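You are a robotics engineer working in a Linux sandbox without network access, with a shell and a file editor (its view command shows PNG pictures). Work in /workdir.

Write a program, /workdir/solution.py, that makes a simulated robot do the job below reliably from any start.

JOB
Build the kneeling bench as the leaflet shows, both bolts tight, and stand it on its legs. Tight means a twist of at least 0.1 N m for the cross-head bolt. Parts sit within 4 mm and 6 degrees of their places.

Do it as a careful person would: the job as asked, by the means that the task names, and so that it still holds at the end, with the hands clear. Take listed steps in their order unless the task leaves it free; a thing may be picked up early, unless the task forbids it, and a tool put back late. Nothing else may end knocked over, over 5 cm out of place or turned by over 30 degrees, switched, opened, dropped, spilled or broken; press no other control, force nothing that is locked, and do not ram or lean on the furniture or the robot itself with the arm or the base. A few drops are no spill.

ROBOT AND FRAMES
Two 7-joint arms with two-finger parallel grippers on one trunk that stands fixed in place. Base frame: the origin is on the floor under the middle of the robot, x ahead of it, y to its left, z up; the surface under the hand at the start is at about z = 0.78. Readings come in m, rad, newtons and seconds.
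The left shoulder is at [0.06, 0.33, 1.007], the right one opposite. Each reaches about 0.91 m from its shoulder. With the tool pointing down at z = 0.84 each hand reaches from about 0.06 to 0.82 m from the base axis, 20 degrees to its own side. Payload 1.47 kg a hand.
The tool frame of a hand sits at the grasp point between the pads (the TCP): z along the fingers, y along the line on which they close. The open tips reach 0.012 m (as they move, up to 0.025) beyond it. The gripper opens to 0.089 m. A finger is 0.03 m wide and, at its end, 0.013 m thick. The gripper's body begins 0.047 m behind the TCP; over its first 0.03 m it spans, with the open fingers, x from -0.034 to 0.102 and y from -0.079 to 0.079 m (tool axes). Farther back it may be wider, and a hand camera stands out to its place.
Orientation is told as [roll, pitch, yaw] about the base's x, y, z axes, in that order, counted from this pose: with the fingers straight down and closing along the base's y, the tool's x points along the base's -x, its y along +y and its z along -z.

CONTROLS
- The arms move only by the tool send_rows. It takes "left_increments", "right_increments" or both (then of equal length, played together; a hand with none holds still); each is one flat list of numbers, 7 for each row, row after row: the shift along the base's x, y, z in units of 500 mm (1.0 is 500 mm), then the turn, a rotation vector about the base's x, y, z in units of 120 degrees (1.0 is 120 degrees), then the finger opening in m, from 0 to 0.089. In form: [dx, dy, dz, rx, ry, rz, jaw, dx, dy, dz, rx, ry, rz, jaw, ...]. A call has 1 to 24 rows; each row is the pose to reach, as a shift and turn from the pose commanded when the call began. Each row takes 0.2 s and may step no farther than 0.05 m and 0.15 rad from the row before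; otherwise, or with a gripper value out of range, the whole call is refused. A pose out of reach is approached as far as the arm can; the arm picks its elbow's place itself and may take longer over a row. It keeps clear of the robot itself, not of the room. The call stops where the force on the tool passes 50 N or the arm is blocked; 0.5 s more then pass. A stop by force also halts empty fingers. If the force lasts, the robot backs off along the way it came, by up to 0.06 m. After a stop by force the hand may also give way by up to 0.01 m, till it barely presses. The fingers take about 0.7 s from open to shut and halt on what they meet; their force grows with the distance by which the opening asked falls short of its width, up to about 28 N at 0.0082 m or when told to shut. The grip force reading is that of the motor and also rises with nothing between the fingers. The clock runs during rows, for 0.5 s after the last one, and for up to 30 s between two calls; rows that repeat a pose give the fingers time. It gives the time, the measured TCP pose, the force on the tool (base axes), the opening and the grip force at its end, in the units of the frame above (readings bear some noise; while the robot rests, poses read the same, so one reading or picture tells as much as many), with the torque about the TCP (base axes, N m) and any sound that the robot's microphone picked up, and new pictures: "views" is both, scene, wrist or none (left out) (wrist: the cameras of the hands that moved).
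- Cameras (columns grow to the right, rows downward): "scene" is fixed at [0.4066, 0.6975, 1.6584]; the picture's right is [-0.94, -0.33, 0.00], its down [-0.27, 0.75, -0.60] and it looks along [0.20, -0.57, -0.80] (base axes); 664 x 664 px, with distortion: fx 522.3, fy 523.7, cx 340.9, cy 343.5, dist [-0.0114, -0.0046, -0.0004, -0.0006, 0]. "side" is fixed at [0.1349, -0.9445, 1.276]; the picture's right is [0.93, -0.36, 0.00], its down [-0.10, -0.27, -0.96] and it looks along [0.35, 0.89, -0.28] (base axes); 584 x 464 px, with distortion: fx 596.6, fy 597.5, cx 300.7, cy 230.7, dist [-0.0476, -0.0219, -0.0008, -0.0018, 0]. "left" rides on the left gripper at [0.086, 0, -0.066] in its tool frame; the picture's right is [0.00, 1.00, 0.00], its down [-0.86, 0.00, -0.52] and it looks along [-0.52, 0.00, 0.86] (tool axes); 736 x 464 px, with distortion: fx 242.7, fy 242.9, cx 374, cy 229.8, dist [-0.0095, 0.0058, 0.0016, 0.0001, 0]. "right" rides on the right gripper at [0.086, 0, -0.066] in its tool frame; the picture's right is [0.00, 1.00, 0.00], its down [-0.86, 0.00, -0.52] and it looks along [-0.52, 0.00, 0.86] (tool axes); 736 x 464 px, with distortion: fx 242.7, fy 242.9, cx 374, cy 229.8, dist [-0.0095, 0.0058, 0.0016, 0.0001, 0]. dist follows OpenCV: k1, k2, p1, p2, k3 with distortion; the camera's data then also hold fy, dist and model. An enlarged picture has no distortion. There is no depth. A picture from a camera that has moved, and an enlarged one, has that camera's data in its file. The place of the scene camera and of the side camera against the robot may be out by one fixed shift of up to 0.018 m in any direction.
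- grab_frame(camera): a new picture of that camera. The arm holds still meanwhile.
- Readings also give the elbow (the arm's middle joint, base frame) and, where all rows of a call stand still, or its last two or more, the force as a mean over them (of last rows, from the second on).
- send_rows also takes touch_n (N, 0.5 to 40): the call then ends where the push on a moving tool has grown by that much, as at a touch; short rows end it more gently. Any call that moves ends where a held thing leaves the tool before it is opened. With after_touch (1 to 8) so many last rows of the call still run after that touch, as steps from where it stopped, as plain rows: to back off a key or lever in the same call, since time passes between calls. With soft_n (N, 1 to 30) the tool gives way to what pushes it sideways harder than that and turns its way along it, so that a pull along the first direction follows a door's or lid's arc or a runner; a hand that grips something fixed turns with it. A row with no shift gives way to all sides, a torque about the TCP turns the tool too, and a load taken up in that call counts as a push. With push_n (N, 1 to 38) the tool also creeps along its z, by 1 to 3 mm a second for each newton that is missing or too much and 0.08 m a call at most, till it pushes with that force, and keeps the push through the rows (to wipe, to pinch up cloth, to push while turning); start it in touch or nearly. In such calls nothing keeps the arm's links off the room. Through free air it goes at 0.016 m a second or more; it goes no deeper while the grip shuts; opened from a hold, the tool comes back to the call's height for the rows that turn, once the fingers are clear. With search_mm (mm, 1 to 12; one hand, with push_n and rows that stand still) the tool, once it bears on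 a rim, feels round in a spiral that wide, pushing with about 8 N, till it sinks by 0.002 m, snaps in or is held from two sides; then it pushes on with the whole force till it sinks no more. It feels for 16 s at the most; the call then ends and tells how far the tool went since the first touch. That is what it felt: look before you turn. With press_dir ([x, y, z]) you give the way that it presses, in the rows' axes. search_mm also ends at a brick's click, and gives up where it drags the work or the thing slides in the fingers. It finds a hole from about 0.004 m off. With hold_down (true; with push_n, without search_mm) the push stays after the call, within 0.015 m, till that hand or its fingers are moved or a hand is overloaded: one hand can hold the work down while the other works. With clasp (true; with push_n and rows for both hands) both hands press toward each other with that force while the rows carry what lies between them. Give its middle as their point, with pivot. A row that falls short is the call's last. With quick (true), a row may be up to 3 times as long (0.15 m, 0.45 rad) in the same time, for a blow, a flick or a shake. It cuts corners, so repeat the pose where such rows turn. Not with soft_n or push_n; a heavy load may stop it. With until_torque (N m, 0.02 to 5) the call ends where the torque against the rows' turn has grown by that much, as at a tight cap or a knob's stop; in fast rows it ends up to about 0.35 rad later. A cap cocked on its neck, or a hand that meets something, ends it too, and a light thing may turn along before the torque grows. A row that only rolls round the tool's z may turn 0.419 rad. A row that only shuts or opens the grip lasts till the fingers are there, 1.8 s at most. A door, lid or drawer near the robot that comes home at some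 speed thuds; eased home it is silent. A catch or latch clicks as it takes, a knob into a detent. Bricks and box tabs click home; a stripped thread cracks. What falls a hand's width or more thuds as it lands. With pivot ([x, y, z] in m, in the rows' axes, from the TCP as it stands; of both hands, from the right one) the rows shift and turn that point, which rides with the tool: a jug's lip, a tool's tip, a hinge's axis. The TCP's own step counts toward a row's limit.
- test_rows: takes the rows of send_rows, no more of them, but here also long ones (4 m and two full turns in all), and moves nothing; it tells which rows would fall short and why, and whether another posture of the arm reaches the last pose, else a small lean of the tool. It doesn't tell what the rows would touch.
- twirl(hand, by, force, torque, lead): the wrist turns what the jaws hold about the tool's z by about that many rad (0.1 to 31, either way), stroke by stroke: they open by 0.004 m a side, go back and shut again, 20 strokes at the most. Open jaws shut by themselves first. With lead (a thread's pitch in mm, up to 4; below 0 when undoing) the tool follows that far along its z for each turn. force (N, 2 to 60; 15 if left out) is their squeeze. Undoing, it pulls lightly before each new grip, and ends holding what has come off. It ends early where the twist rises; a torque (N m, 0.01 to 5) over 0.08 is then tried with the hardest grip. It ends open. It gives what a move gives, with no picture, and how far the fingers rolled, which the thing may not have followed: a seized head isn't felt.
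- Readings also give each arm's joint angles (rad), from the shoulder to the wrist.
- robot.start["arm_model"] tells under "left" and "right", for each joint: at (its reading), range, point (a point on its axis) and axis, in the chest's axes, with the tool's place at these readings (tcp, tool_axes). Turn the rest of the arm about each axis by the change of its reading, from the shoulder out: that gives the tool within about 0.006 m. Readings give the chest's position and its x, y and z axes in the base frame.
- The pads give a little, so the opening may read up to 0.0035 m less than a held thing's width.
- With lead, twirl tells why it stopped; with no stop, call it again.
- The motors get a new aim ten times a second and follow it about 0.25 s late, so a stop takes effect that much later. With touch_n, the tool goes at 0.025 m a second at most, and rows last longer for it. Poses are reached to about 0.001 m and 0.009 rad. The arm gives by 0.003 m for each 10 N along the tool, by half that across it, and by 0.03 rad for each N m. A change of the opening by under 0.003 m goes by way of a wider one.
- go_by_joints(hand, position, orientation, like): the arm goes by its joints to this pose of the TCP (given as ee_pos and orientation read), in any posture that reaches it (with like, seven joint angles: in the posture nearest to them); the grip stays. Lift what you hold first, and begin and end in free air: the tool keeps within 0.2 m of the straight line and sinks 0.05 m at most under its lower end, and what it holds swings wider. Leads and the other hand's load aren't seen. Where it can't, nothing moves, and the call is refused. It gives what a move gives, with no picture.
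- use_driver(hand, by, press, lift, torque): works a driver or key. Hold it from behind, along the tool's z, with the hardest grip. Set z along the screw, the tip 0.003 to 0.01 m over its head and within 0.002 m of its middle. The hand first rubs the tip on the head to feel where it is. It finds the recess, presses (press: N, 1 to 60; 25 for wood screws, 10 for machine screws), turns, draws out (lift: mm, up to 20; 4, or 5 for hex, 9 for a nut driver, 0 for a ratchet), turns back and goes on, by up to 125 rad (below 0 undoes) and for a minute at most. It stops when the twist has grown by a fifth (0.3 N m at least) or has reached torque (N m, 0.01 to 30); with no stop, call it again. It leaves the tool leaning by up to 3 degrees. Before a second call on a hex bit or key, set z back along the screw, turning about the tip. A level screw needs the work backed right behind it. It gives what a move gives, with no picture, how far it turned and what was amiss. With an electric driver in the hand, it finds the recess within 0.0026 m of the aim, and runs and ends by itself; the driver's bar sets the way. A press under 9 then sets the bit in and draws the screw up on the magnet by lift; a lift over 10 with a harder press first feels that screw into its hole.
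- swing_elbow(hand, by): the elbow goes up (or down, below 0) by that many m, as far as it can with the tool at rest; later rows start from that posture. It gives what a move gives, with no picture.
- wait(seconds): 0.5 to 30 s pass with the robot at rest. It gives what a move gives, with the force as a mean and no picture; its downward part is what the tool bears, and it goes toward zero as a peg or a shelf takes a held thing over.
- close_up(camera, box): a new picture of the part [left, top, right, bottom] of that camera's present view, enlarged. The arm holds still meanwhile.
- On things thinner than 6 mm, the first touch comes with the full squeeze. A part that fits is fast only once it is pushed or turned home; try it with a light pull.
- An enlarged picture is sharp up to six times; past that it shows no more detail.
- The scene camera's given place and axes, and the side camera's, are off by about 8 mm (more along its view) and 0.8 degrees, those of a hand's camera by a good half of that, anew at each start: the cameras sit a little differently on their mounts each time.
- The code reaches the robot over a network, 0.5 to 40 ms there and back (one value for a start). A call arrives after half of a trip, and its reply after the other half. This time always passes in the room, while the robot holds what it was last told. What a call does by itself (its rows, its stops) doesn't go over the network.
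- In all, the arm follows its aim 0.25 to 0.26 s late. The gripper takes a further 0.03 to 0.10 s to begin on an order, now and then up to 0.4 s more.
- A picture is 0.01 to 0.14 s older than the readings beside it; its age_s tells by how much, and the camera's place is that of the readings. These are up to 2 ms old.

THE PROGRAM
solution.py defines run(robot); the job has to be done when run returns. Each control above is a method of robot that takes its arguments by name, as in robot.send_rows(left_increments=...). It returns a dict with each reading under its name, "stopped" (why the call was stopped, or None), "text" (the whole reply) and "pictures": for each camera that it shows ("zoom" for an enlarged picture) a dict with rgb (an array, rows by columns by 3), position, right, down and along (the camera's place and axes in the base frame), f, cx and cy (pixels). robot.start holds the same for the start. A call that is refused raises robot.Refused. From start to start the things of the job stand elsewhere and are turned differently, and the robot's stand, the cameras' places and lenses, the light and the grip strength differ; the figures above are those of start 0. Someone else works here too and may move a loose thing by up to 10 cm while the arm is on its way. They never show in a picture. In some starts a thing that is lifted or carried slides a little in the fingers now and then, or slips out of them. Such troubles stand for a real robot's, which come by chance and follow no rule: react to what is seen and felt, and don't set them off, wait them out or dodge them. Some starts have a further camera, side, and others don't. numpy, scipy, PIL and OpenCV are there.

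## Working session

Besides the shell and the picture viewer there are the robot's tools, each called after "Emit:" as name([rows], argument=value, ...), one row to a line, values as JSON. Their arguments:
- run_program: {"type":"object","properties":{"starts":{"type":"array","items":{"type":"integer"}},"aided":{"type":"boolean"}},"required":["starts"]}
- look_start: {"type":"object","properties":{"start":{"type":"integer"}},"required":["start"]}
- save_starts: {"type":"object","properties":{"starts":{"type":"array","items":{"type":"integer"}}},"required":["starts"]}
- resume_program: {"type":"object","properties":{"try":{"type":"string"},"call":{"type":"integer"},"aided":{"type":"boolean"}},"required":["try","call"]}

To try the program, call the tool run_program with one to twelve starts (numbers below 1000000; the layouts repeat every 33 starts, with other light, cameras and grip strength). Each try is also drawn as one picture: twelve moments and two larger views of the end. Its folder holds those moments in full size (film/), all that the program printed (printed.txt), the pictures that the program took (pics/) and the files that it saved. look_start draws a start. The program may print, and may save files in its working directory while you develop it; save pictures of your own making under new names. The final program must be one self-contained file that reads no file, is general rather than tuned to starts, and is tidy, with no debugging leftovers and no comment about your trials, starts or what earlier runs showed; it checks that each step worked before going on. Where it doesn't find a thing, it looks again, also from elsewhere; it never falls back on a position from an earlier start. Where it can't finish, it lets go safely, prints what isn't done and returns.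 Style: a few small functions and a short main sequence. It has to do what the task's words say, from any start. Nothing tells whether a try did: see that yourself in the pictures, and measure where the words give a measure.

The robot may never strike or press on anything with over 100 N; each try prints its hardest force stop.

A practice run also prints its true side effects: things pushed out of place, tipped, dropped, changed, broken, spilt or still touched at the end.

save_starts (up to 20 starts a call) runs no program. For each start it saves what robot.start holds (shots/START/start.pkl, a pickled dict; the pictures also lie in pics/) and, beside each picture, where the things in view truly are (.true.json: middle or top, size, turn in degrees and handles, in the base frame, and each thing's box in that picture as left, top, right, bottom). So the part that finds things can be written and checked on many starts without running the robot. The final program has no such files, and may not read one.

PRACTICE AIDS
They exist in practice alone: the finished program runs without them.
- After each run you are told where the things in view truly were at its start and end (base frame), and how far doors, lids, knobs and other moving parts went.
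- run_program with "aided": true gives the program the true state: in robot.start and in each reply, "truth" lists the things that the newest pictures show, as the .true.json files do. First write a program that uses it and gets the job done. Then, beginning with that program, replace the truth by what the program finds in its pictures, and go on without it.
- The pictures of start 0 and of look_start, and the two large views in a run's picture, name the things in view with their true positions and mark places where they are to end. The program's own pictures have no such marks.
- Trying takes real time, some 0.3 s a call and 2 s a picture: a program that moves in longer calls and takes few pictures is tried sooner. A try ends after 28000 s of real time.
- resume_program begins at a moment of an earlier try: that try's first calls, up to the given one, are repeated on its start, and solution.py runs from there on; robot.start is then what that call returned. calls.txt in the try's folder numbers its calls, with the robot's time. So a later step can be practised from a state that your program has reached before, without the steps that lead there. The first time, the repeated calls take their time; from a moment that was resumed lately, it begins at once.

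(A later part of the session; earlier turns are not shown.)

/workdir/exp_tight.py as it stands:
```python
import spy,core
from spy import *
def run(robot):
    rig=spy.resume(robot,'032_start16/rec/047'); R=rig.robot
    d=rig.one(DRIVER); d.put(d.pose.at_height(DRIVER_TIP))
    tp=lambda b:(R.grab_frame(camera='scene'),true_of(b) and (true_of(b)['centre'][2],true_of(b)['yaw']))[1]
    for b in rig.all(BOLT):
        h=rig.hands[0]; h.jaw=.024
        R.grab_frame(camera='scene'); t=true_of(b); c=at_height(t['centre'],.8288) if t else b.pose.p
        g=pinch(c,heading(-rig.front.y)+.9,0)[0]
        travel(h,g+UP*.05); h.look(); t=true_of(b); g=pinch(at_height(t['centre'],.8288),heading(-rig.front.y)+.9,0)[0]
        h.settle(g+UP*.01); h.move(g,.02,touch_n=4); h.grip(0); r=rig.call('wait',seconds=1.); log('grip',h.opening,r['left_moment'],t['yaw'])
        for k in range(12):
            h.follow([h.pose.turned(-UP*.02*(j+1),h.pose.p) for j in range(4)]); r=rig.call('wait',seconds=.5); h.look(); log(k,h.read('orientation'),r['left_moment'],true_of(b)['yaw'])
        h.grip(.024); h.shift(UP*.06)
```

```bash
        find(rig, views, part, [part.pose], rig.front @ Pose([0.1, -0.2, 0]), (0.45, 0.32))
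        rig.parts.append(part)
    left, right = sorted((leg.pose.p for leg in rig.all(LEG)), key=lambda point: -point @ rig.front.x)
    driver, manual = rig.one(DRIVER), rig.one(HAND_DRIVER).pose.p
    rig.parts += [Part(HOLDER, flat(at_height(left + 0.06 * unit(right - left), TABLE), heading(right - left))),
                  Part(TOOL_BLOCK, flat(at_height((driver.pose.p + manual) / 2, TABLE), heading(manual - driver.pose.p))),
                  Part(BIT, driver.pose)]
    rig.one(BIT).put(driver.pose, driver)
    rig.driver_home = driver.pose


# ---------------------------------------------------------------- keeping track of things

SURE = 0.62


def belongs(rig, part):
    """Whether a part is where the leaflet puts it on the seat; for the bar, at least through one leg."""
    local = rig.seat.pose.inv @ part.pose
    if part.kind is LEG:
        foot = np.array([LEG.lead, np.negative(LEG.lead)])
        return any(length(local @ foot - foot - slot).max() < 0.007 for slot in SLOTS) and local.z[2] > 0.98
    if part.kind is BAR and abs(local.x[0]) > 0.98:
        to_legs = (SLOTS[:, 0] - local.p[0]) / local.x[0]
        return any(abs(far) < 0.175 and length((local @ (far * X) - UP * MORTISE)[1:]) < 0.009 for far in to_legs)
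    return part.kind is BOLT and length(local.p - INSERTS - UP * 0.035).min() < 0.007 and local.z[2] > 0.95


def locate(rig, part, views=()):
    """Find a part that has left its place, however it has come to rest nearby."""
    part.lost, area = True, flat(part.middle, heading(rig.front.x))
    views = [*views, *(view for side in (0.07, -0.07) for view in look_down(rig, area @ (side * X)))]
    rests = [flat(yaw=heading(part.pose.x)) @ rest for rest in part.kind.rests]
    find(rig, views, part, [part.pose] + rests, area, 0.2)
    if part.kind is not SEAT:
        revise(rig, views, part, level_motions(0.003, 0.003 / part.size), all_motions(0.015, 0.02 / part.size), part.middle)
    part.put(part.pose, rig.seat if belongs(rig, part) else None)
    part.lost = False


def sight(hand, part):
    """Check the place of a part from above its grip."""
    views = [hand.look(), hand.look(corners_of(part.boxes), 0.02)]
    spin = 0 if part.kind is BOLT and part.pose.z[2] > 0.9 else min(0.2, 0.014 / part.size)
    if refit(hand.rig, views, part, level_motions(0.012, spin), 10) < SURE:
        locate(hand.rig, part, views)


def sight_held(hand):
    """See whether the held part has slid or turned between the pads."""
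    part, tool = hand.held, hand.pose
    (across, down, pitch), before, pads = part.kind.slip, part.pose, tool @ (0.012 * UP)
    views = [hand.look(), hand.look(before @ [part.kind.lead, np.multiply(part.kind.lead, (1, -1, 1))], 0.04)]
    play = np.r_[shifts(tool.y * 0.002), turns(tool.x * 0.015, tool.z * 0.015)]
    slips = np.r_[shifts(unit(cross(tool.y, before.z)) * across, before.z * down), turns(tool.y * pitch)]
    if abs(tool.y @ before.z) > 0.5:
        slips = np.r_[shifts(tool.x * across, tool.z * across), turns(tool.y * pitch)]
    match, slid = revise(hand.rig, views, part, play, np.r_[slips, play / 3], pads)
    motion = part.pose @ before.inv if slid else Pose()
    shift, swing = motion @ pads - pads, turn_vector(motion.R) @ tool.y
    part.put(before.turned(tool.y * swing, pads) + (shift - (shift @ tool.y) * tool.y), hand)
    if match < 0.5:
        part.lost = True
        raise Trouble(f"the {part.kind.name} has turned in the fingers")


def sight_seat(hand, views, trusted=0.0):
    """Check the seat's place by its outline, and note it by its inserts where they show it off by more than a little."""
    rig, seat = hand.rig, hand.rig.seat
    before = seat.pose
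    motion, match = fit(rig, views, [seat] + rig.fitted(LEG), level_motions(0.01, 0.05), seat.middle, 10)
    if match < SURE:
        return locate(rig, seat, views)
    seat.put(motion @ before)
    seen = see_inserts(hand, 0.008)
    if len(seen) == 2:
        seat.put(flat(seat.pose.p, heading(seen[1][2] - seen[0][2])))
    if seen:
        _, insert, point = min(seen, key=lambda sighting: length(sighting[2] - hand.pose.p))
        seat.put(seat.pose + (point - seat.pose @ insert))
    if seat.pose.near(before, trusted if seen else 3 * trusted):
        seat.put(before)


def inspect(hand, kind):
    """Look the work over from above: where the seat is, and whether the parts of a kind sit as they should."""
    rig, seat = hand.rig, hand.rig.seat
    for _ in range(3):
        before = seat.pose
        travel(hand, hand.drawn_in(tool_down(before @ [0.02 * hand.sign, 0.03, 0.27], heading(-before.y), 0.25)))
        views = [hand.look(), hand.look(before @ (INSERTS + UP * 0.03), 0.03)]
        sight_seat(hand, views)
        if seat.pose.near(before, 0.012):
            break
    for part in rig.fitted(kind):
        before, (along, across, _) = part.pose, np.maximum(0.08 * part.kind.boxes[0][1:].sum(0), 0.003)
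        fine = np.r_[shifts(before.x * along, before.y * across), turns(UP * 0.02)]
        if kind is BOLT:
            match = refit(rig, views, part, fine)
        else:
            match, _ = revise(rig, views, part, fine, all_motions(0.015, 0.015 / part.size), part.middle)
        if match < SURE:
            locate(rig, part, views)
        elif not belongs(rig, part):
            part.put(part.pose)
        elif kind is LEG:
            part.put(before, seat)


def sight_bolt(hand, bolt):
    """Three pictures from side to side give a bolt head's place, and show the driver's bit against a changing ground."""
    rig, driver, tool, views = hand.rig, hand.held, hand.pose, []
    for side in (-0.035, 0.035, 0):
        hand.move(tool + side * tool.y)
        views.append(hand.look(driver.pose.p, 0.05))
    before = bolt.pose
    if refit(rig, views, bolt, shifts(X * 0.006, Y * 0.006, UP * 0.007), 11) < SURE:
        bolt.put(before, rig.seat)
        raise Trouble("a bolt's head is not to be seen")
    views[-1].colours = np.median([view.colours for view in views], axis=0)
    motion, match = fit(rig, views[-1:], rig.all(BIT), turns(tool.y * 0.045, tool.x * 0.02), tool.p, toned=True)
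    if match > 0.2:
        driver.put(motion @ driver.pose, hand)
''')
E
cat > src/g_steps.py <<'E'


# ---------------------------------------------------------------- picking up and putting in

def way_up(tool):
    """The direction nearest to straight up in which open fingers slide along what lies between them."""
    return unit(UP - tool.y[2] * tool.y)


def approach(rig, part, plan_for, rise):
    """Bring the best hand over a part, looking again until the part is where it was thought to be."""
    for _ in range(5):
        plan = plan_for()
        if plan.hand is None:
            raise Trouble(f"no hand can get at the {part.kind.name}")
        if plan.hand is part.carrier:
            return plan
        expected, tool = plan.ways[0][0], plan.ways[0][0] @ plan.grip.pose
        part.put(expected, part.carrier)
        plan.hand.jaw = plan.grip.jaw
        travel(plan.hand, tool + way_up(tool) * rise)
        above = plan.hand.pose
        if not part.fitted:
            sight(plan.hand, part)
        if part.pose.near(expected, 0.008) and plan.hand.pose.near(above, 0.002):
            return plan
    raise Trouble(f"the {part.kind.name} does not stay in its place")


def close_on(hand, part, grip):
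    """Go down to a grip and shut the fingers, which centre the part between them."""
    goal, hand.wide = part.pose @ grip.pose, grip.jaw
    up = way_up(goal)
    hand.settle(goal + up * (up @ (hand.pose.p - goal.p)))
    if hand.move(goal + up * 0.002, 0.025, touch_n=6):
        raise Trouble(f"the fingers met something above the {part.kind.name}")
    hand.settle(goal)
    hand.grip(0)
    if not -0.004 < hand.opening - grip.width < 0.003:
        raise Trouble(f"the fingers did not close on the {part.kind.name}")
    error = goal.p - hand.pose.p
    part.put(hand.pose @ grip.pose.inv + (error - (error @ goal.y) * goal.y), hand)


def pick(rig, part, plan_for, rise, lift):
    plan = approach(rig, part, plan_for, rise)
    if not part.carrier:
        close_on(plan.hand, part, plan.grip)
        plan.hand.shift(UP * lift, 0.05)
    sight_held(plan.hand)
    return plan


def bring(hand, place):
    """Carry the held part to a place in the seat's frame, and check both its hold and the seat once more there."""
    seat = hand.rig.seat
    for _ in range(4):
        travel(hand, seat.pose @ place @ hand.held.local.inv)
        sight_seat(hand, [hand.look()], 0.0015)
        sight_held(hand)
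        if hand.held.pose.near(seat.pose @ place, 0.015):
            return
    raise Trouble("the seat does not stay in its place")


def insert(hand, goal, way, depth, force, offsets):
    """Feel the held part into an opening that begins so deep before a goal; on the rim, try a little aside."""
    part, lead = hand.held, hand.held.kind.lead
    to_go = lambda: (goal @ lead - part.pose @ lead) @ way
    if hand.move((goal + -way * (depth + 0.003)) @ part.local.inv, 0.025, part.pose @ lead, touch_n=2 * force):
        raise Trouble(f"the {part.kind.name} met something early")
    for offset in offsets:
        before = goal + (offset - way * (depth + 0.003))
        hand.settle(before @ part.local.inv, before @ lead)
        hand.shift(way * (to_go() - depth + 0.0075), 0.015, touch_n=force)
        if to_go() < depth - 0.0045:
            hand.shift(way * (to_go() + 0.001), 0.025, touch_n=1.5 * force)
            if to_go() < max(0.004, 0.15 * depth):
                return
        hand.shift(way * (to_go() - depth - 0.003))
    raise Trouble(f"the {part.kind.name} does not go in")


def let_go(hand, pose, carrier, retreat):
    """Open the fingers on a part that now rests in a pose, and draw them away."""
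    part = hand.held
    hand.grip(hand.wide)
    part.put(pose, carrier)
    hand.shift(retreat)


def relay(rig, part, grips, spots, plan_from):
    """Set a part down on the seat, at the spot from which it can best be taken anew."""
    seat = rig.seat
    plan_to = lambda spot: choose(rig, part, grips, 0.06, upright_ways(part, seat.pose @ spot, 0.05))

    def cost(spot):
        total = crowding(rig, part, seat.pose @ spot + UP * 0.012)
        for plan in (plan_to, lambda spot: plan_from(seat.pose @ spot)):
            total += plan(spot).cost if total < np.inf else 0
        return total

    spot = min(spots, key=cost)
    plan = pick(rig, part, lambda: plan_to(spot), 0.06, 0.03)
    hand, spot = plan.hand, seat.pose.inv @ plan.ways[1][0]
    bring(hand, spot + UP * 0.025)
    hand.move((seat.pose @ spot + -UP * 0.006) @ part.local.inv, 0.025, touch_n=3)
    let_go(hand, seat.pose @ spot, None, -0.05 * hand.pose.z)


def around(a, b, count):
    """Offsets in steps of two vectors, nearest first."""
    steps = sorted(itertools.product(range(-3, 4), repeat=2), key=lambda step: np.hypot(step[0], 1.1 * step[1]))
    return [i * a + j * b for i, j in steps[:1] + steps[:count]]


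def moves(rig, kind, places, plan_for):
    """Parts of a kind with their places on the seat, one pair after the other until all are fitted."""
    for _ in range(6):
        parts = [part for part in rig.all(kind) if not part.fitted]
        free = [place for place in places if all(length(place - part.local.p) > 0.03 for part in rig.fitted(kind))]
        if not parts:
            return
        cost = {(i, j): min(plan_for(part, place).cost, 1e3) for i, part in enumerate(parts) for j, place in enumerate(free)}
        pairs = min((list(enumerate(order)) for order in itertools.permutations(range(len(free)), len(parts))),
                    key=lambda pairs: sum(map(cost.get, pairs)))
        i, j = min(pairs, key=lambda pair: (not parts[pair[0]].carrier, parts[pair[0]].pose.z[2] > 0.9, cost[pair]))
        yield parts[i], free[j]
    raise Trouble(f"a {kind.name} does not stay in its place")


# ---------------------------------------------------------------- the legs

def corner_grip(side, yaw, lean):
    """A slanting grip over one of the leg's top corners, which also suits a leg that stands on its side."""
    tool = tool_down((0, 0.065 * side, 0.165 - 0.009 * side), yaw, -side * np.sign(yaw) * lean)
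    return Grip(tool + 0.03 * tool.z, 8 * lean ** 2, 0.018, 0.04)


ACROSS = (np.pi / 2, -np.pi / 2)
LEG_GRIPS = ([pinch(UP * depth, yaw, lean, 0.018, 0.04) for yaw in ACROSS
              for depth, lean in ((0.117, 0), (0.12, 0.15), (0.124, 0.3), (0.12, -0.15), (0.124, -0.3), (0.13, 0.45))]
             + [corner_grip(side, yaw, lean) for side in (-1, 1) for yaw in ACROSS for lean in (0.65, 0.8, 0.95)])
MORTISE_GRIPS = [pinch(-0.005 * UP, yaw, way * np.pi / 4, 0.022, 0.029, -way * FINGER_HALF,
                       Pose(0.011 * UP, turn(Y * face))) for face in ACROSS for yaw in ACROSS for way in (-1, 1)]


def lower_leg(hand, goal):
    """Feel one corner of the tipped leg into its slot, draw it to the slot's end and let the other corner follow."""
    leg, tip = hand.held, goal.x * 0.08
    tipped = (goal + (0.005 * UP - 0.003 * goal.y)).turned(-tip, goal @ LEG.lead)
    insert(hand, tipped, -UP, 0.007, 3.5, [k * 0.0006 * goal.x for k in (0, 1, -1, 0, 2, -2, 3, -3)])
    hand.shift(0.004 * goal.y, 0.015, touch_n=2.5)
    corner = leg.pose @ LEG.lead
    if not hand.move(leg.pose.turned(tip, corner) @ leg.local.inv, 0.025, corner, touch_n=3.5):
        hand.shift(UP * (goal.p[2] - leg.pose.p[2]), 0.015, touch_n=3.5)
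    hand.grip(0.025)


def set_legs(rig):
    """Both legs go into their slots with the tall edge away from the robot; one that lies flat is first set on edge."""
    seat = rig.seat
    plan_for = lambda leg, slot, source=None: choose(rig, leg, LEG_GRIPS, 0.075,
                                                     upright_ways(leg, seat.pose @ Pose(slot), 0.075), source=source)
    on_edge = [flat([x, 0, 0.065], yaw) @ Pose(R=turn(X * side)) @ Pose(-0.08 * UP)
               for x in (-0.05, 0.05) for yaw in np.arange(8) * np.pi / 4 for side in ACROSS]
    for leg, slot in moves(rig, LEG, SLOTS, plan_for):
        if plan_for(leg, slot).hand is None:
            relay(rig, leg, MORTISE_GRIPS, on_edge, lambda source: plan_for(leg, slot, source))
        hand = pick(rig, leg, lambda: plan_for(leg, slot), 0.075, 0.031).hand
        bring(hand, Pose(slot + UP * 0.032))
        lower_leg(hand, seat.pose @ Pose(slot))
        let_go(hand, seat.pose @ Pose(slot), seat, UP * 0.075)
        inspect(hand, LEG)


# ---------------------------------------------------------------- the locking bar

# Places of the bar's middle along the seat: its nose meets the first leg, the first push ends, it meets the second.
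FIRST_LEG, THROUGH, SECOND_LEG = -0.352, -0.135, -0.032


def bar_grips(offsets, sides, leans):
    grips = [pinch(np.array([offset, 0, -0.0055]), side, lean, 0.036, 0.052)
             for offset in offsets for side in sides for lean in leans]
    return [grip._replace(cost=grip.cost + 30 * abs(grip.pose.p[0] - offsets[0])) for grip in grips]


TAIL_GRIPS = bar_grips([-0.1], [np.pi], [-0.18])


def in_mortise(end, along):
    """The bar's pose on the seat with its middle so far along, coming from one end (-1 or 1)."""
    return flat([-end * along, 0, MORTISE], 0 if end < 0 else np.pi)


def bar_rests(end, along):
    """The bar's pose once it is let go: level, or with one end hanging down while it is not far in."""
    pose = in_mortise(end, along) + UP * (BAR_RESTS - MORTISE)
    droop = np.arctan2(BAR_RESTS - 0.009, THROUGH - FIRST_LEG - 2 * LEG_FACE) if along < SECOND_LEG else 0
    return pose.turned(pose.y * droop, np.array([end * (0.16 - LEG_FACE), 0, 0.01]))


def slide_bar(hand, end, along):
    goal = hand.rig.seat.pose @ in_mortise(end, along)
    if hand.shift(((goal.p - hand.held.pose.p) @ goal.x) * goal.x, 0.025, touch_n=3):
        raise Trouble("the locking bar jams")


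def thread_bar(hand, end, touching, along):
    """Feel the held bar's nose into the mortise that it is about to touch, and push it on."""
    entered = hand.rig.seat.pose @ in_mortise(end, touching + 0.014)
    insert(hand, entered, entered.x, 0.014, 2.5, around(0.002 * UP, 0.002 * entered.y, 13))
    slide_bar(hand, end, along)


def start_bar(rig):
    """Push the bar through the first leg; if no hand can do that at once, lay it across the seat first."""
    seat, bar = rig.seat, rig.one(BAR)

    def plan_for(source=None):
        lanes = [[seat.pose @ in_mortise(end, along) for along in (FIRST_LEG - 0.02, THROUGH)] for end in (-1, 1)]
        return choose(rig, bar, TAIL_GRIPS, 0.06, [lane for lane in lanes if crowding(rig, bar, lane[0]) < np.inf],
                      source=source)

    if plan_for().cost > (1e3 if bar.carrier else 8):
        relay(rig, bar, bar_grips((0, -0.04, -0.08), (0, np.pi), (0, 0.2, -0.2, 0.35)),
              [flat([0, y, 0.009], yaw) for y in (0.025, 0.045) for yaw in (0.85, 1.0, 1.15, np.pi / 2, -1.0)], plan_for)
    plan = pick(rig, bar, plan_for, 0.06, 0.025)
    hand, end = plan.hand, np.sign((seat.pose.inv @ plan.ways[1][0]).p[0])
    travel(hand, plan.ways[1][0] @ bar.local.inv)
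    sight_held(hand)
    thread_bar(hand, end, FIRST_LEG, THROUGH)
    let_go(hand, seat.pose @ bar_rests(end, THROUGH), seat, UP * 0.06)
    inspect(hand, BAR)


def draw_bar(rig):
    """One stroke that brings the threaded bar nearer to its place, by a grip between the legs where there is room."""
    seat, bar = rig.seat, rig.one(BAR)
    if bar.local.p[0] * bar.local.x[0] > 0.01:
        bar.put(bar.alike(bar.pose)[1], seat)
    end = -np.sign(bar.local.x[0])
    along = -end * bar.local.p[0]
    goal = min(0.0, along + 0.118)
    middle = -(along + goal) / 2
    grips = bar_grips([middle + 0.026], [np.pi], [0]) + bar_grips([middle - 0.026], [0], [0])
    if along < THROUGH - 0.04:
        goal, grips = THROUGH, TAIL_GRIPS
    plan = approach(rig, bar, lambda: choose(rig, bar, grips, 0.06, [[seat.pose @ in_mortise(end, goal)]]), 0.06)
    hand = plan.hand
    close_on(hand, bar, plan.grip)
    hand.settle(seat.pose @ in_mortise(end, along) @ bar.local.inv)
    if along < SECOND_LEG - 0.006:
        slide_bar(hand, end, min(goal, SECOND_LEG - 0.006))
    if along < SECOND_LEG < goal:
        thread_bar(hand, end, SECOND_LEG, goal)
    if goal > SECOND_LEG:
        hand.settle(seat.pose @ bar_rests(end, goal) @ bar.local.inv + UP * 0.0005)
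    let_go(hand, seat.pose @ bar_rests(end, goal), seat, UP * 0.06)
    inspect(hand, BAR)


def fit_bar(rig):
    """The bar goes through both legs until its holes lie over the inserts."""
    bar = rig.one(BAR)
    for _ in range(8):
        holes = np.sort(bar.local @ BAR_HOLES, axis=0) - INSERTS
        if rig.fitted(BOLT) or (bar.fitted and np.abs(holes[:, 0]).max() < 0.0012 and np.abs(holes[:, 1]).max() < 0.002):
            return
        (draw_bar if bar.fitted else start_bar)(rig)
    raise Trouble("the bar's holes do not come over the inserts")


# ---------------------------------------------------------------- the bolts

BOLT_GRIPS = [pinch(-0.0075 * UP, 0, lean, 0.011, 0.024, -0.018 * lean) for lean in (0, 0.15, 0.3, 0.45)]
DRIVER_GRIPS = [pinch(UP * depth, 0, lean, 0.042, 0.066) for depth, lean in ((0.1625, 0), (0.165, 0.12), (0.167, 0.24))]


def set_bolts(rig):
    """Both bolts go through the bar's holes onto the inserts."""
    seat = rig.seat
    holes = [at_height(hole, BOLT_LOOSE) for hole in rig.one(BAR).local @ BAR_HOLES]
    plan_for = lambda bolt, hole: choose(rig, bolt, BOLT_GRIPS, 0.05, upright_ways(bolt, seat.pose @ Pose(hole), 0.05))
    for bolt, hole in moves(rig, BOLT, holes, plan_for):
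        plan = pick(rig, bolt, lambda: plan_for(bolt, hole), 0.05, 0.03)
        hand, place = plan.hand, seat.pose.inv @ plan.ways[1][0]
        bring(hand, place + UP * 0.04)
        insert(hand, seat.pose @ place, -UP, 0.0295, 2.5, around(0.0008 * X, 0.0008 * Y, 13))
        let_go(hand, seat.pose @ place, seat, UP * 0.05)
        inspect(hand, BOLT)


def lean_on(hand):
    """Press the driver down, which runs its motor, until the bolt sinks no more and the clutch has slipped."""
    heights = [hand.pose.p[2]]
    while len(heights) < 3 or (heights[-3] - heights[-1] > 0.0012 and len(heights) < 12):
        hand.follow([hand.pose] * 8, push_n=11, press_dir=list(-UP))
        heights.append(hand.pose.p[2])


def drive(hand, bolt):
    """Set the driver's tip in a bolt's head and drive it, until the head is seen to bear on the bar."""
    driver = hand.held
    sight_bolt(hand, bolt)
    for count, offset in enumerate(around(0.002 * unit(at_height(hand.pose.x, 0)), 0.0018 * hand.pose.y, 5)):
        above = flat(bolt.pose.p + offset + UP * 0.008, heading(driver.pose.x))
        if not hand.move(above @ driver.local.inv, 0.025, driver.pose.p, touch_n=4):
            hand.settle(above @ driver.local.inv, above.p)
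            hand.shift(-UP * 0.02, 0.02, touch_n=3)
            lean_on(hand)
        hand.shift(UP * 0.035, 0.04)
        sight_held(hand)
        sight_bolt(hand, bolt)
        if bolt.local.p[2] < BOLT_TIGHT + (0.0025 if count else 0.0012):
            return
    raise Trouble("a bolt does not draw tight")


def put_driver_back(rig):
    driver = rig.one(DRIVER)
    plan = pick(rig, driver, lambda: choose(rig, driver, DRIVER_GRIPS, 0.06, upright_ways(driver, rig.driver_home, 0.09)),
                0.06, 0.04)
    hand, home = plan.hand, plan.ways[1][0]
    travel(hand, (home + UP * 0.09) @ driver.local.inv)
    sight_held(hand)
    insert(hand, home, -UP, 0.064, 3.5, around(0.002 * X, 0.002 * Y, 13))
    let_go(hand, home, None, UP * 0.075)
    sight(hand, driver)


def tighten(rig):
    """The electric driver draws both bolts tight and goes back into its block."""
    driver = rig.one(DRIVER)
    over = lambda bolt: upright_ways(driver, flat(bolt.pose.p + UP * 0.03), 0)[:0] + [
        [pose, pose + UP * 0.03] for pose in bolt.alike(flat(bolt.pose.p))]
    at_home = lambda: not driver.carrier and length(driver.middle - rig.driver_home @ DRIVER_BOX[0]) < 0.015
    if not driver.carrier and not at_home():
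        put_driver_back(rig)
    loose = [bolt for bolt in rig.all(BOLT) if bolt not in rig.tight]
    loose.sort(key=lambda bolt: -length(bolt.pose.p - rig.driver_home.p))
    while loose:
        plan = pick(rig, driver, lambda: choose(rig, driver, DRIVER_GRIPS, 0.085, *map(over, loose)), 0.075, 0.085)
        bring(plan.hand, rig.seat.pose.inv @ plan.ways[1][0] + UP * 0.03)
        drive(plan.hand, loose[0])
        rig.tight.append(loose.pop(0))
    if not at_home():
        put_driver_back(rig)
    if not at_home():
        raise Trouble("the driver does not stand in its block")


# ---------------------------------------------------------------- turning the bench over

BAR_ROLL_GRIPS = [pinch(UP * 0.0035, yaw, lean, 0.036, 0.058) for yaw in (0, np.pi) for lean in (0, 0.2, -0.2)]
EDGE_ROLL_GRIPS = [pinch(-UP * depth, yaw, lean, 0.02, 0.042, frame=Pose([0, -0.08, -0.01], turn(X * np.pi / 2)))
                   ._replace(cost=3 * lean ** 2) for yaw in (0, np.pi)
                   for depth, lean in ((0.056, 0), (0.05, 0.25), (0.05, -0.25), (0.044, 0.5), (0.044, -0.5))]


def can_follow(hand, poses):
    sparse = [poses[round(k)] for k in np.linspace(0, len(poses) - 1, 24)]
    return "every row is in reach" in hand.rig.robot.test_rows(**hand.rows(sparse))["text"]


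def roll_poses(seat, shift, yaw, start, end):
    """The seat's poses from one angle to another, just clear of the table; the place shifts and turns early on."""
    base = seat.pose @ rolled(start).inv
    early = np.clip(np.linspace(0, 4, 29), 0, 1)
    angles = np.interp(np.arange(29), [4 * (length(shift) > 0), 28], [start, end])
    return [base @ flat(share * shift, share * yaw) @ rolled(angle, 0.007) for share, angle in zip(early, angles)]


def roll_options(rig, start, end, grips, back):
    """Ways to roll the bench from one angle to another that touch nothing: cost, hand, grip and where it goes."""
    bench, others = rig.riders(rig.seat), rig.boxes(rig.seat)[1:]
    for along, across, yaw in itertools.product((0, 0.04, -0.04, 0.07), (0, -0.02, -0.04, 0.02), (0, 0.15, -0.15)):
        shift = np.array([along, across, 0])
        poses = roll_poses(rig.seat, shift, yaw, start, end)[::4]
        free = gaps(np.concatenate([placed(bench, pose) for pose in poses[1:]]), others)
        if free.min() < 0.004:
            continue
        for hand, grip in itertools.product(rig.hands, grips):
            tool = [pose @ grip.pose for pose in poses]
            tool += [tool[0] + UP * 0.08, tool[-1] @ Pose(-UP * back)]
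            reach = min(hand.spare_reach(pose) for pose in tool)
            room = gaps(np.concatenate([hand.boxes(pose, 0.05) for pose in tool]), others)
            if reach > 0.005 and room.min() > 0.004:
                cost = grip.cost + (0.03 / reach) ** 2 + np.sum((0.01 / free) ** 2) + (hand.roll(tool[0]) / 2.3) ** 4
                yield cost + 12 * length(shift) + 100 * max(across, 0) + 5 * abs(yaw), hand, grip, shift, yaw


def way_out(hand, pose, back):
    """Poses that draw the open fingers back off the bench, and then up while they swing to point down."""
    free = pose @ Pose(-UP * back)
    return glide(pose, free, 0.05) + glide(free, hand.drawn_in(tool_down(at_height(free.p, TRAVEL), tool_yaw(free))), 0.12)


def plan_roll(rig, start, end, grips, back):
    """The best way to roll the bench that the arm can follow; its ways are the seat's pose and where the bench goes."""
    for hand in rig.hands:
        park(hand)
    for cost, hand, grip, shift, yaw in sorted(roll_options(rig, start, end, grips, back), key=first)[:80]:
        hand.jaw = grip.jaw
        tool = [pose @ grip.pose for pose in roll_poses(rig.seat, shift, yaw, start, end)]
        if can_follow(hand, route(hand, tool[0] + UP * 0.08) + tool + way_out(hand, tool[-1], back)):
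            return Plan(cost, hand, grip, [[rig.seat.pose], (shift, yaw)])
    raise Trouble("no hand can turn the bench")


def roll_bench(rig, start, end, short, grips, back):
    """Lift the bench a little, roll it from one resting angle almost to the next, set it down and look at it."""
    seat = rig.seat
    _, hand, grip, (_, (shift, yaw)) = approach(rig, seat, lambda: plan_roll(rig, start, end - short, grips, back), 0.08)
    path, rests = roll_poses(seat, shift, yaw, start, end - short), seat.pose @ rolled(start).inv @ flat(shift, yaw) @ rolled(end)
    close_on(hand, seat, grip)
    hand.settle(path[0] @ seat.local.inv)
    hand.follow([pose @ seat.local.inv for pose in path[1:]])
    hand.shift(-UP * 0.03, 0.02, touch_n=6)
    hand.grip(hand.wide)
    seat.put(rests)
    hand.follow(way_out(hand, hand.pose, back))
    views = look_down(rig, seat.middle)
    if refit(rig, views, seat, level_motions(0.025, 0.08), 11) < SURE:
        locate(rig, seat, views)


def stand_up(rig):
    """Two quarter turns toward the robot: by the bar onto its side, then by the seat's edge onto its legs."""
    for _ in range(5):
        if rig.seat.pose.z[2] > 0.5:
            roll_bench(rig, 0, ON_SIDE, 0.05, BAR_ROLL_GRIPS, 0.04)
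        elif rig.seat.pose.z[2] > -0.5:
            roll_bench(rig, ON_SIDE, STANDING, 0.015, EDGE_ROLL_GRIPS, 0.065)
        else:
            return
    raise Trouble("the bench does not stay on its legs")
E
python - <<'E'
from sub import sub
sub('g','''    over = lambda bolt: upright_ways(driver, flat(bolt.pose.p + UP * 0.03), 0)[:0] + [
        [pose, pose + UP * 0.03] for pose in bolt.alike(flat(bolt.pose.p))]
''','''    over = lambda bolt: upright_ways(bolt, flat(bolt.pose.p), 0.03)
''')
E
cat > src/h_main.py <<'E'


# ---------------------------------------------------------------- the job

def get_ready(rig):
    if rig.driver_home is None:
        del rig.parts[1:]
        find_seat(rig)
        survey(rig)


def back_away(hand, keep=True):
    """Get a hand clear of the work; a part that it cannot keep is set down, and is then to be looked for."""
    rig, part = hand.rig, hand.held
    gripped = part and hand.opening > 0.004
    if gripped and keep and not part.lost and part.kind is not SEAT and not (part.kind is BAR and belongs(rig, part)):
        hand.shift(0.015 * UP - (0.02 * part.pose.x if part.kind is BAR else 0), 0.025, touch_n=10)
        return
    if part:
        if gripped:
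            hand.shift(-UP * 0.12, 0.025, touch_n=3)
        part.put(part.pose)
        part.lost = True
    if part or hand.pose.p[2] < TRAVEL:
        hand.grip(max(hand.jaw, hand.wide))
        hand.move(hand.drawn_in(hand.pose @ Pose(-0.06 * UP), 0.005), 0.025, touch_n=10)


def recover(rig):
    """After a mishap: get the hands clear, and see anew where things are."""
    for hand in rig.hands:
        back_away(hand)
    if rig.driver_home is None:
        return
    for part in rig.parts:
        if part.lost:
            locate(rig, part)
    holding = [hand.held.kind for hand in rig.hands if hand.held]
    if rig.seat.pose.z[2] > 0.5 and holding in ([], [BAR]):
        hand = min(rig.hands, key=lambda hand: length(rig.seat.middle - hand.shoulder) + bool(hand.held))
        inspect(hand, next((kind for kind in (BOLT, BAR) if rig.fitted(kind)), LEG))


def finish(rig):
    for hand in rig.hands:
        back_away(hand, keep=False)
    for hand in rig.hands:
        park(hand)


STEPS = (("finding the parts", get_ready), ("setting the legs", set_legs), ("fitting the locking bar", fit_bar),
         ("putting the bolts in", set_bolts), ("tightening the bolts", tighten), ("standing the bench up", stand_up))


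def run(robot):
    rig, done = Rig(robot), 0
    for attempt in range(10):
        try:
            if attempt:
                recover(rig)
            for done, (_, step) in enumerate(STEPS):
                step(rig)
            print("The bench is built, its bolts are tight and it stands on its legs.")
            break
        except (Trouble, robot.Refused) as trouble:
            print(f"Trouble with {STEPS[done][0]}: {trouble}")
    else:
        print("Not done:", ", ".join(name for name, _ in STEPS[done:]))
    try:
        finish(rig)
    except (Trouble, robot.Refused) as trouble:
        print(f"The hands are not back at rest: {trouble}")
E
./build.sh; python -c "import core"; grep -n "width\|\.jaw" src/*.py | grep -v "^src/g_steps" | head -20
```

```text
src/c_robot.py:92:        self.jaw = self.wide = min(self.opening, OPEN)
src/c_robot.py:153:            (*(pose.p - now.p) / 0.5, *turn_vector(pose.R @ now.R.T) / np.radians(120), self.jaw)]}
src/c_robot.py:188:        self.jaw = jaw
src/d_plan.py:5:Grip = namedtuple("Grip", "pose cost width jaw")
src/d_plan.py:9:def pinch(point, yaw, lean, width, jaw, aside=0.0, frame=Pose()):
src/d_plan.py:13:    return Grip(frame @ (tool + (point + UP * rise - tool @ [aside, 0, FINGERTIP])), 8 * lean ** 2, width, jaw)
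src/d_plan.py:35:            own = strain(hand, poses, grip.jaw, others)
src/d_plan.py:87:        free = gaps(np.concatenate([hand.boxes(pose, hand.jaw), carried]), obstacles)
src/f_sight.py:36:    if strain(hand, [tool], hand.jaw, hand.obstacles(hand)) < np.inf:
src/h_main.py:25:        hand.grip(max(hand.jaw, hand.wide))
```

```bash
cd /workdir; ls; wc -l src/*.py; cat build.sh; cat solution.py
```

```text
__pycache__
build.sh
cal0.py
cal1.py
core.py
dbg.py
dbg2.py
dev.py
exp_legs.py
exp_tight.py
fake.py
last.py
lay.py
lib.py
mont.py
old
old_core.py
pics
recs.py
runs
shots
solution.py
spy.py
src
start0
stubs.py
sub.py
t_a.py
t_b.py
t_bit.py
t_c.py
t_calfeas.py
t_col.py
t_conf.py
t_cov.py
t_dist.py
t_drv.py
t_find.py
t_held.py
t_held2.py
t_loc.py
t_pres.py
t_seat.py
t_seat0.py
t_seat2.py
t_show.py
t_slice.py
t_survey.py
x0.npy
  131 src/a_geometry.py
  125 src/b_parts.py
  241 src/c_robot.py
  121 src/d_plan.py
  180 src/e_fit.py
  232 src/f_sight.py
  437 src/g_steps.py
   72 src/h_main.py
 1539 total
#!/bin/bash
cat /workdir/src/*.py > /workdir/core.py
import sys; sys.path.insert(0,'/workdir')
from exp_tight import run
```

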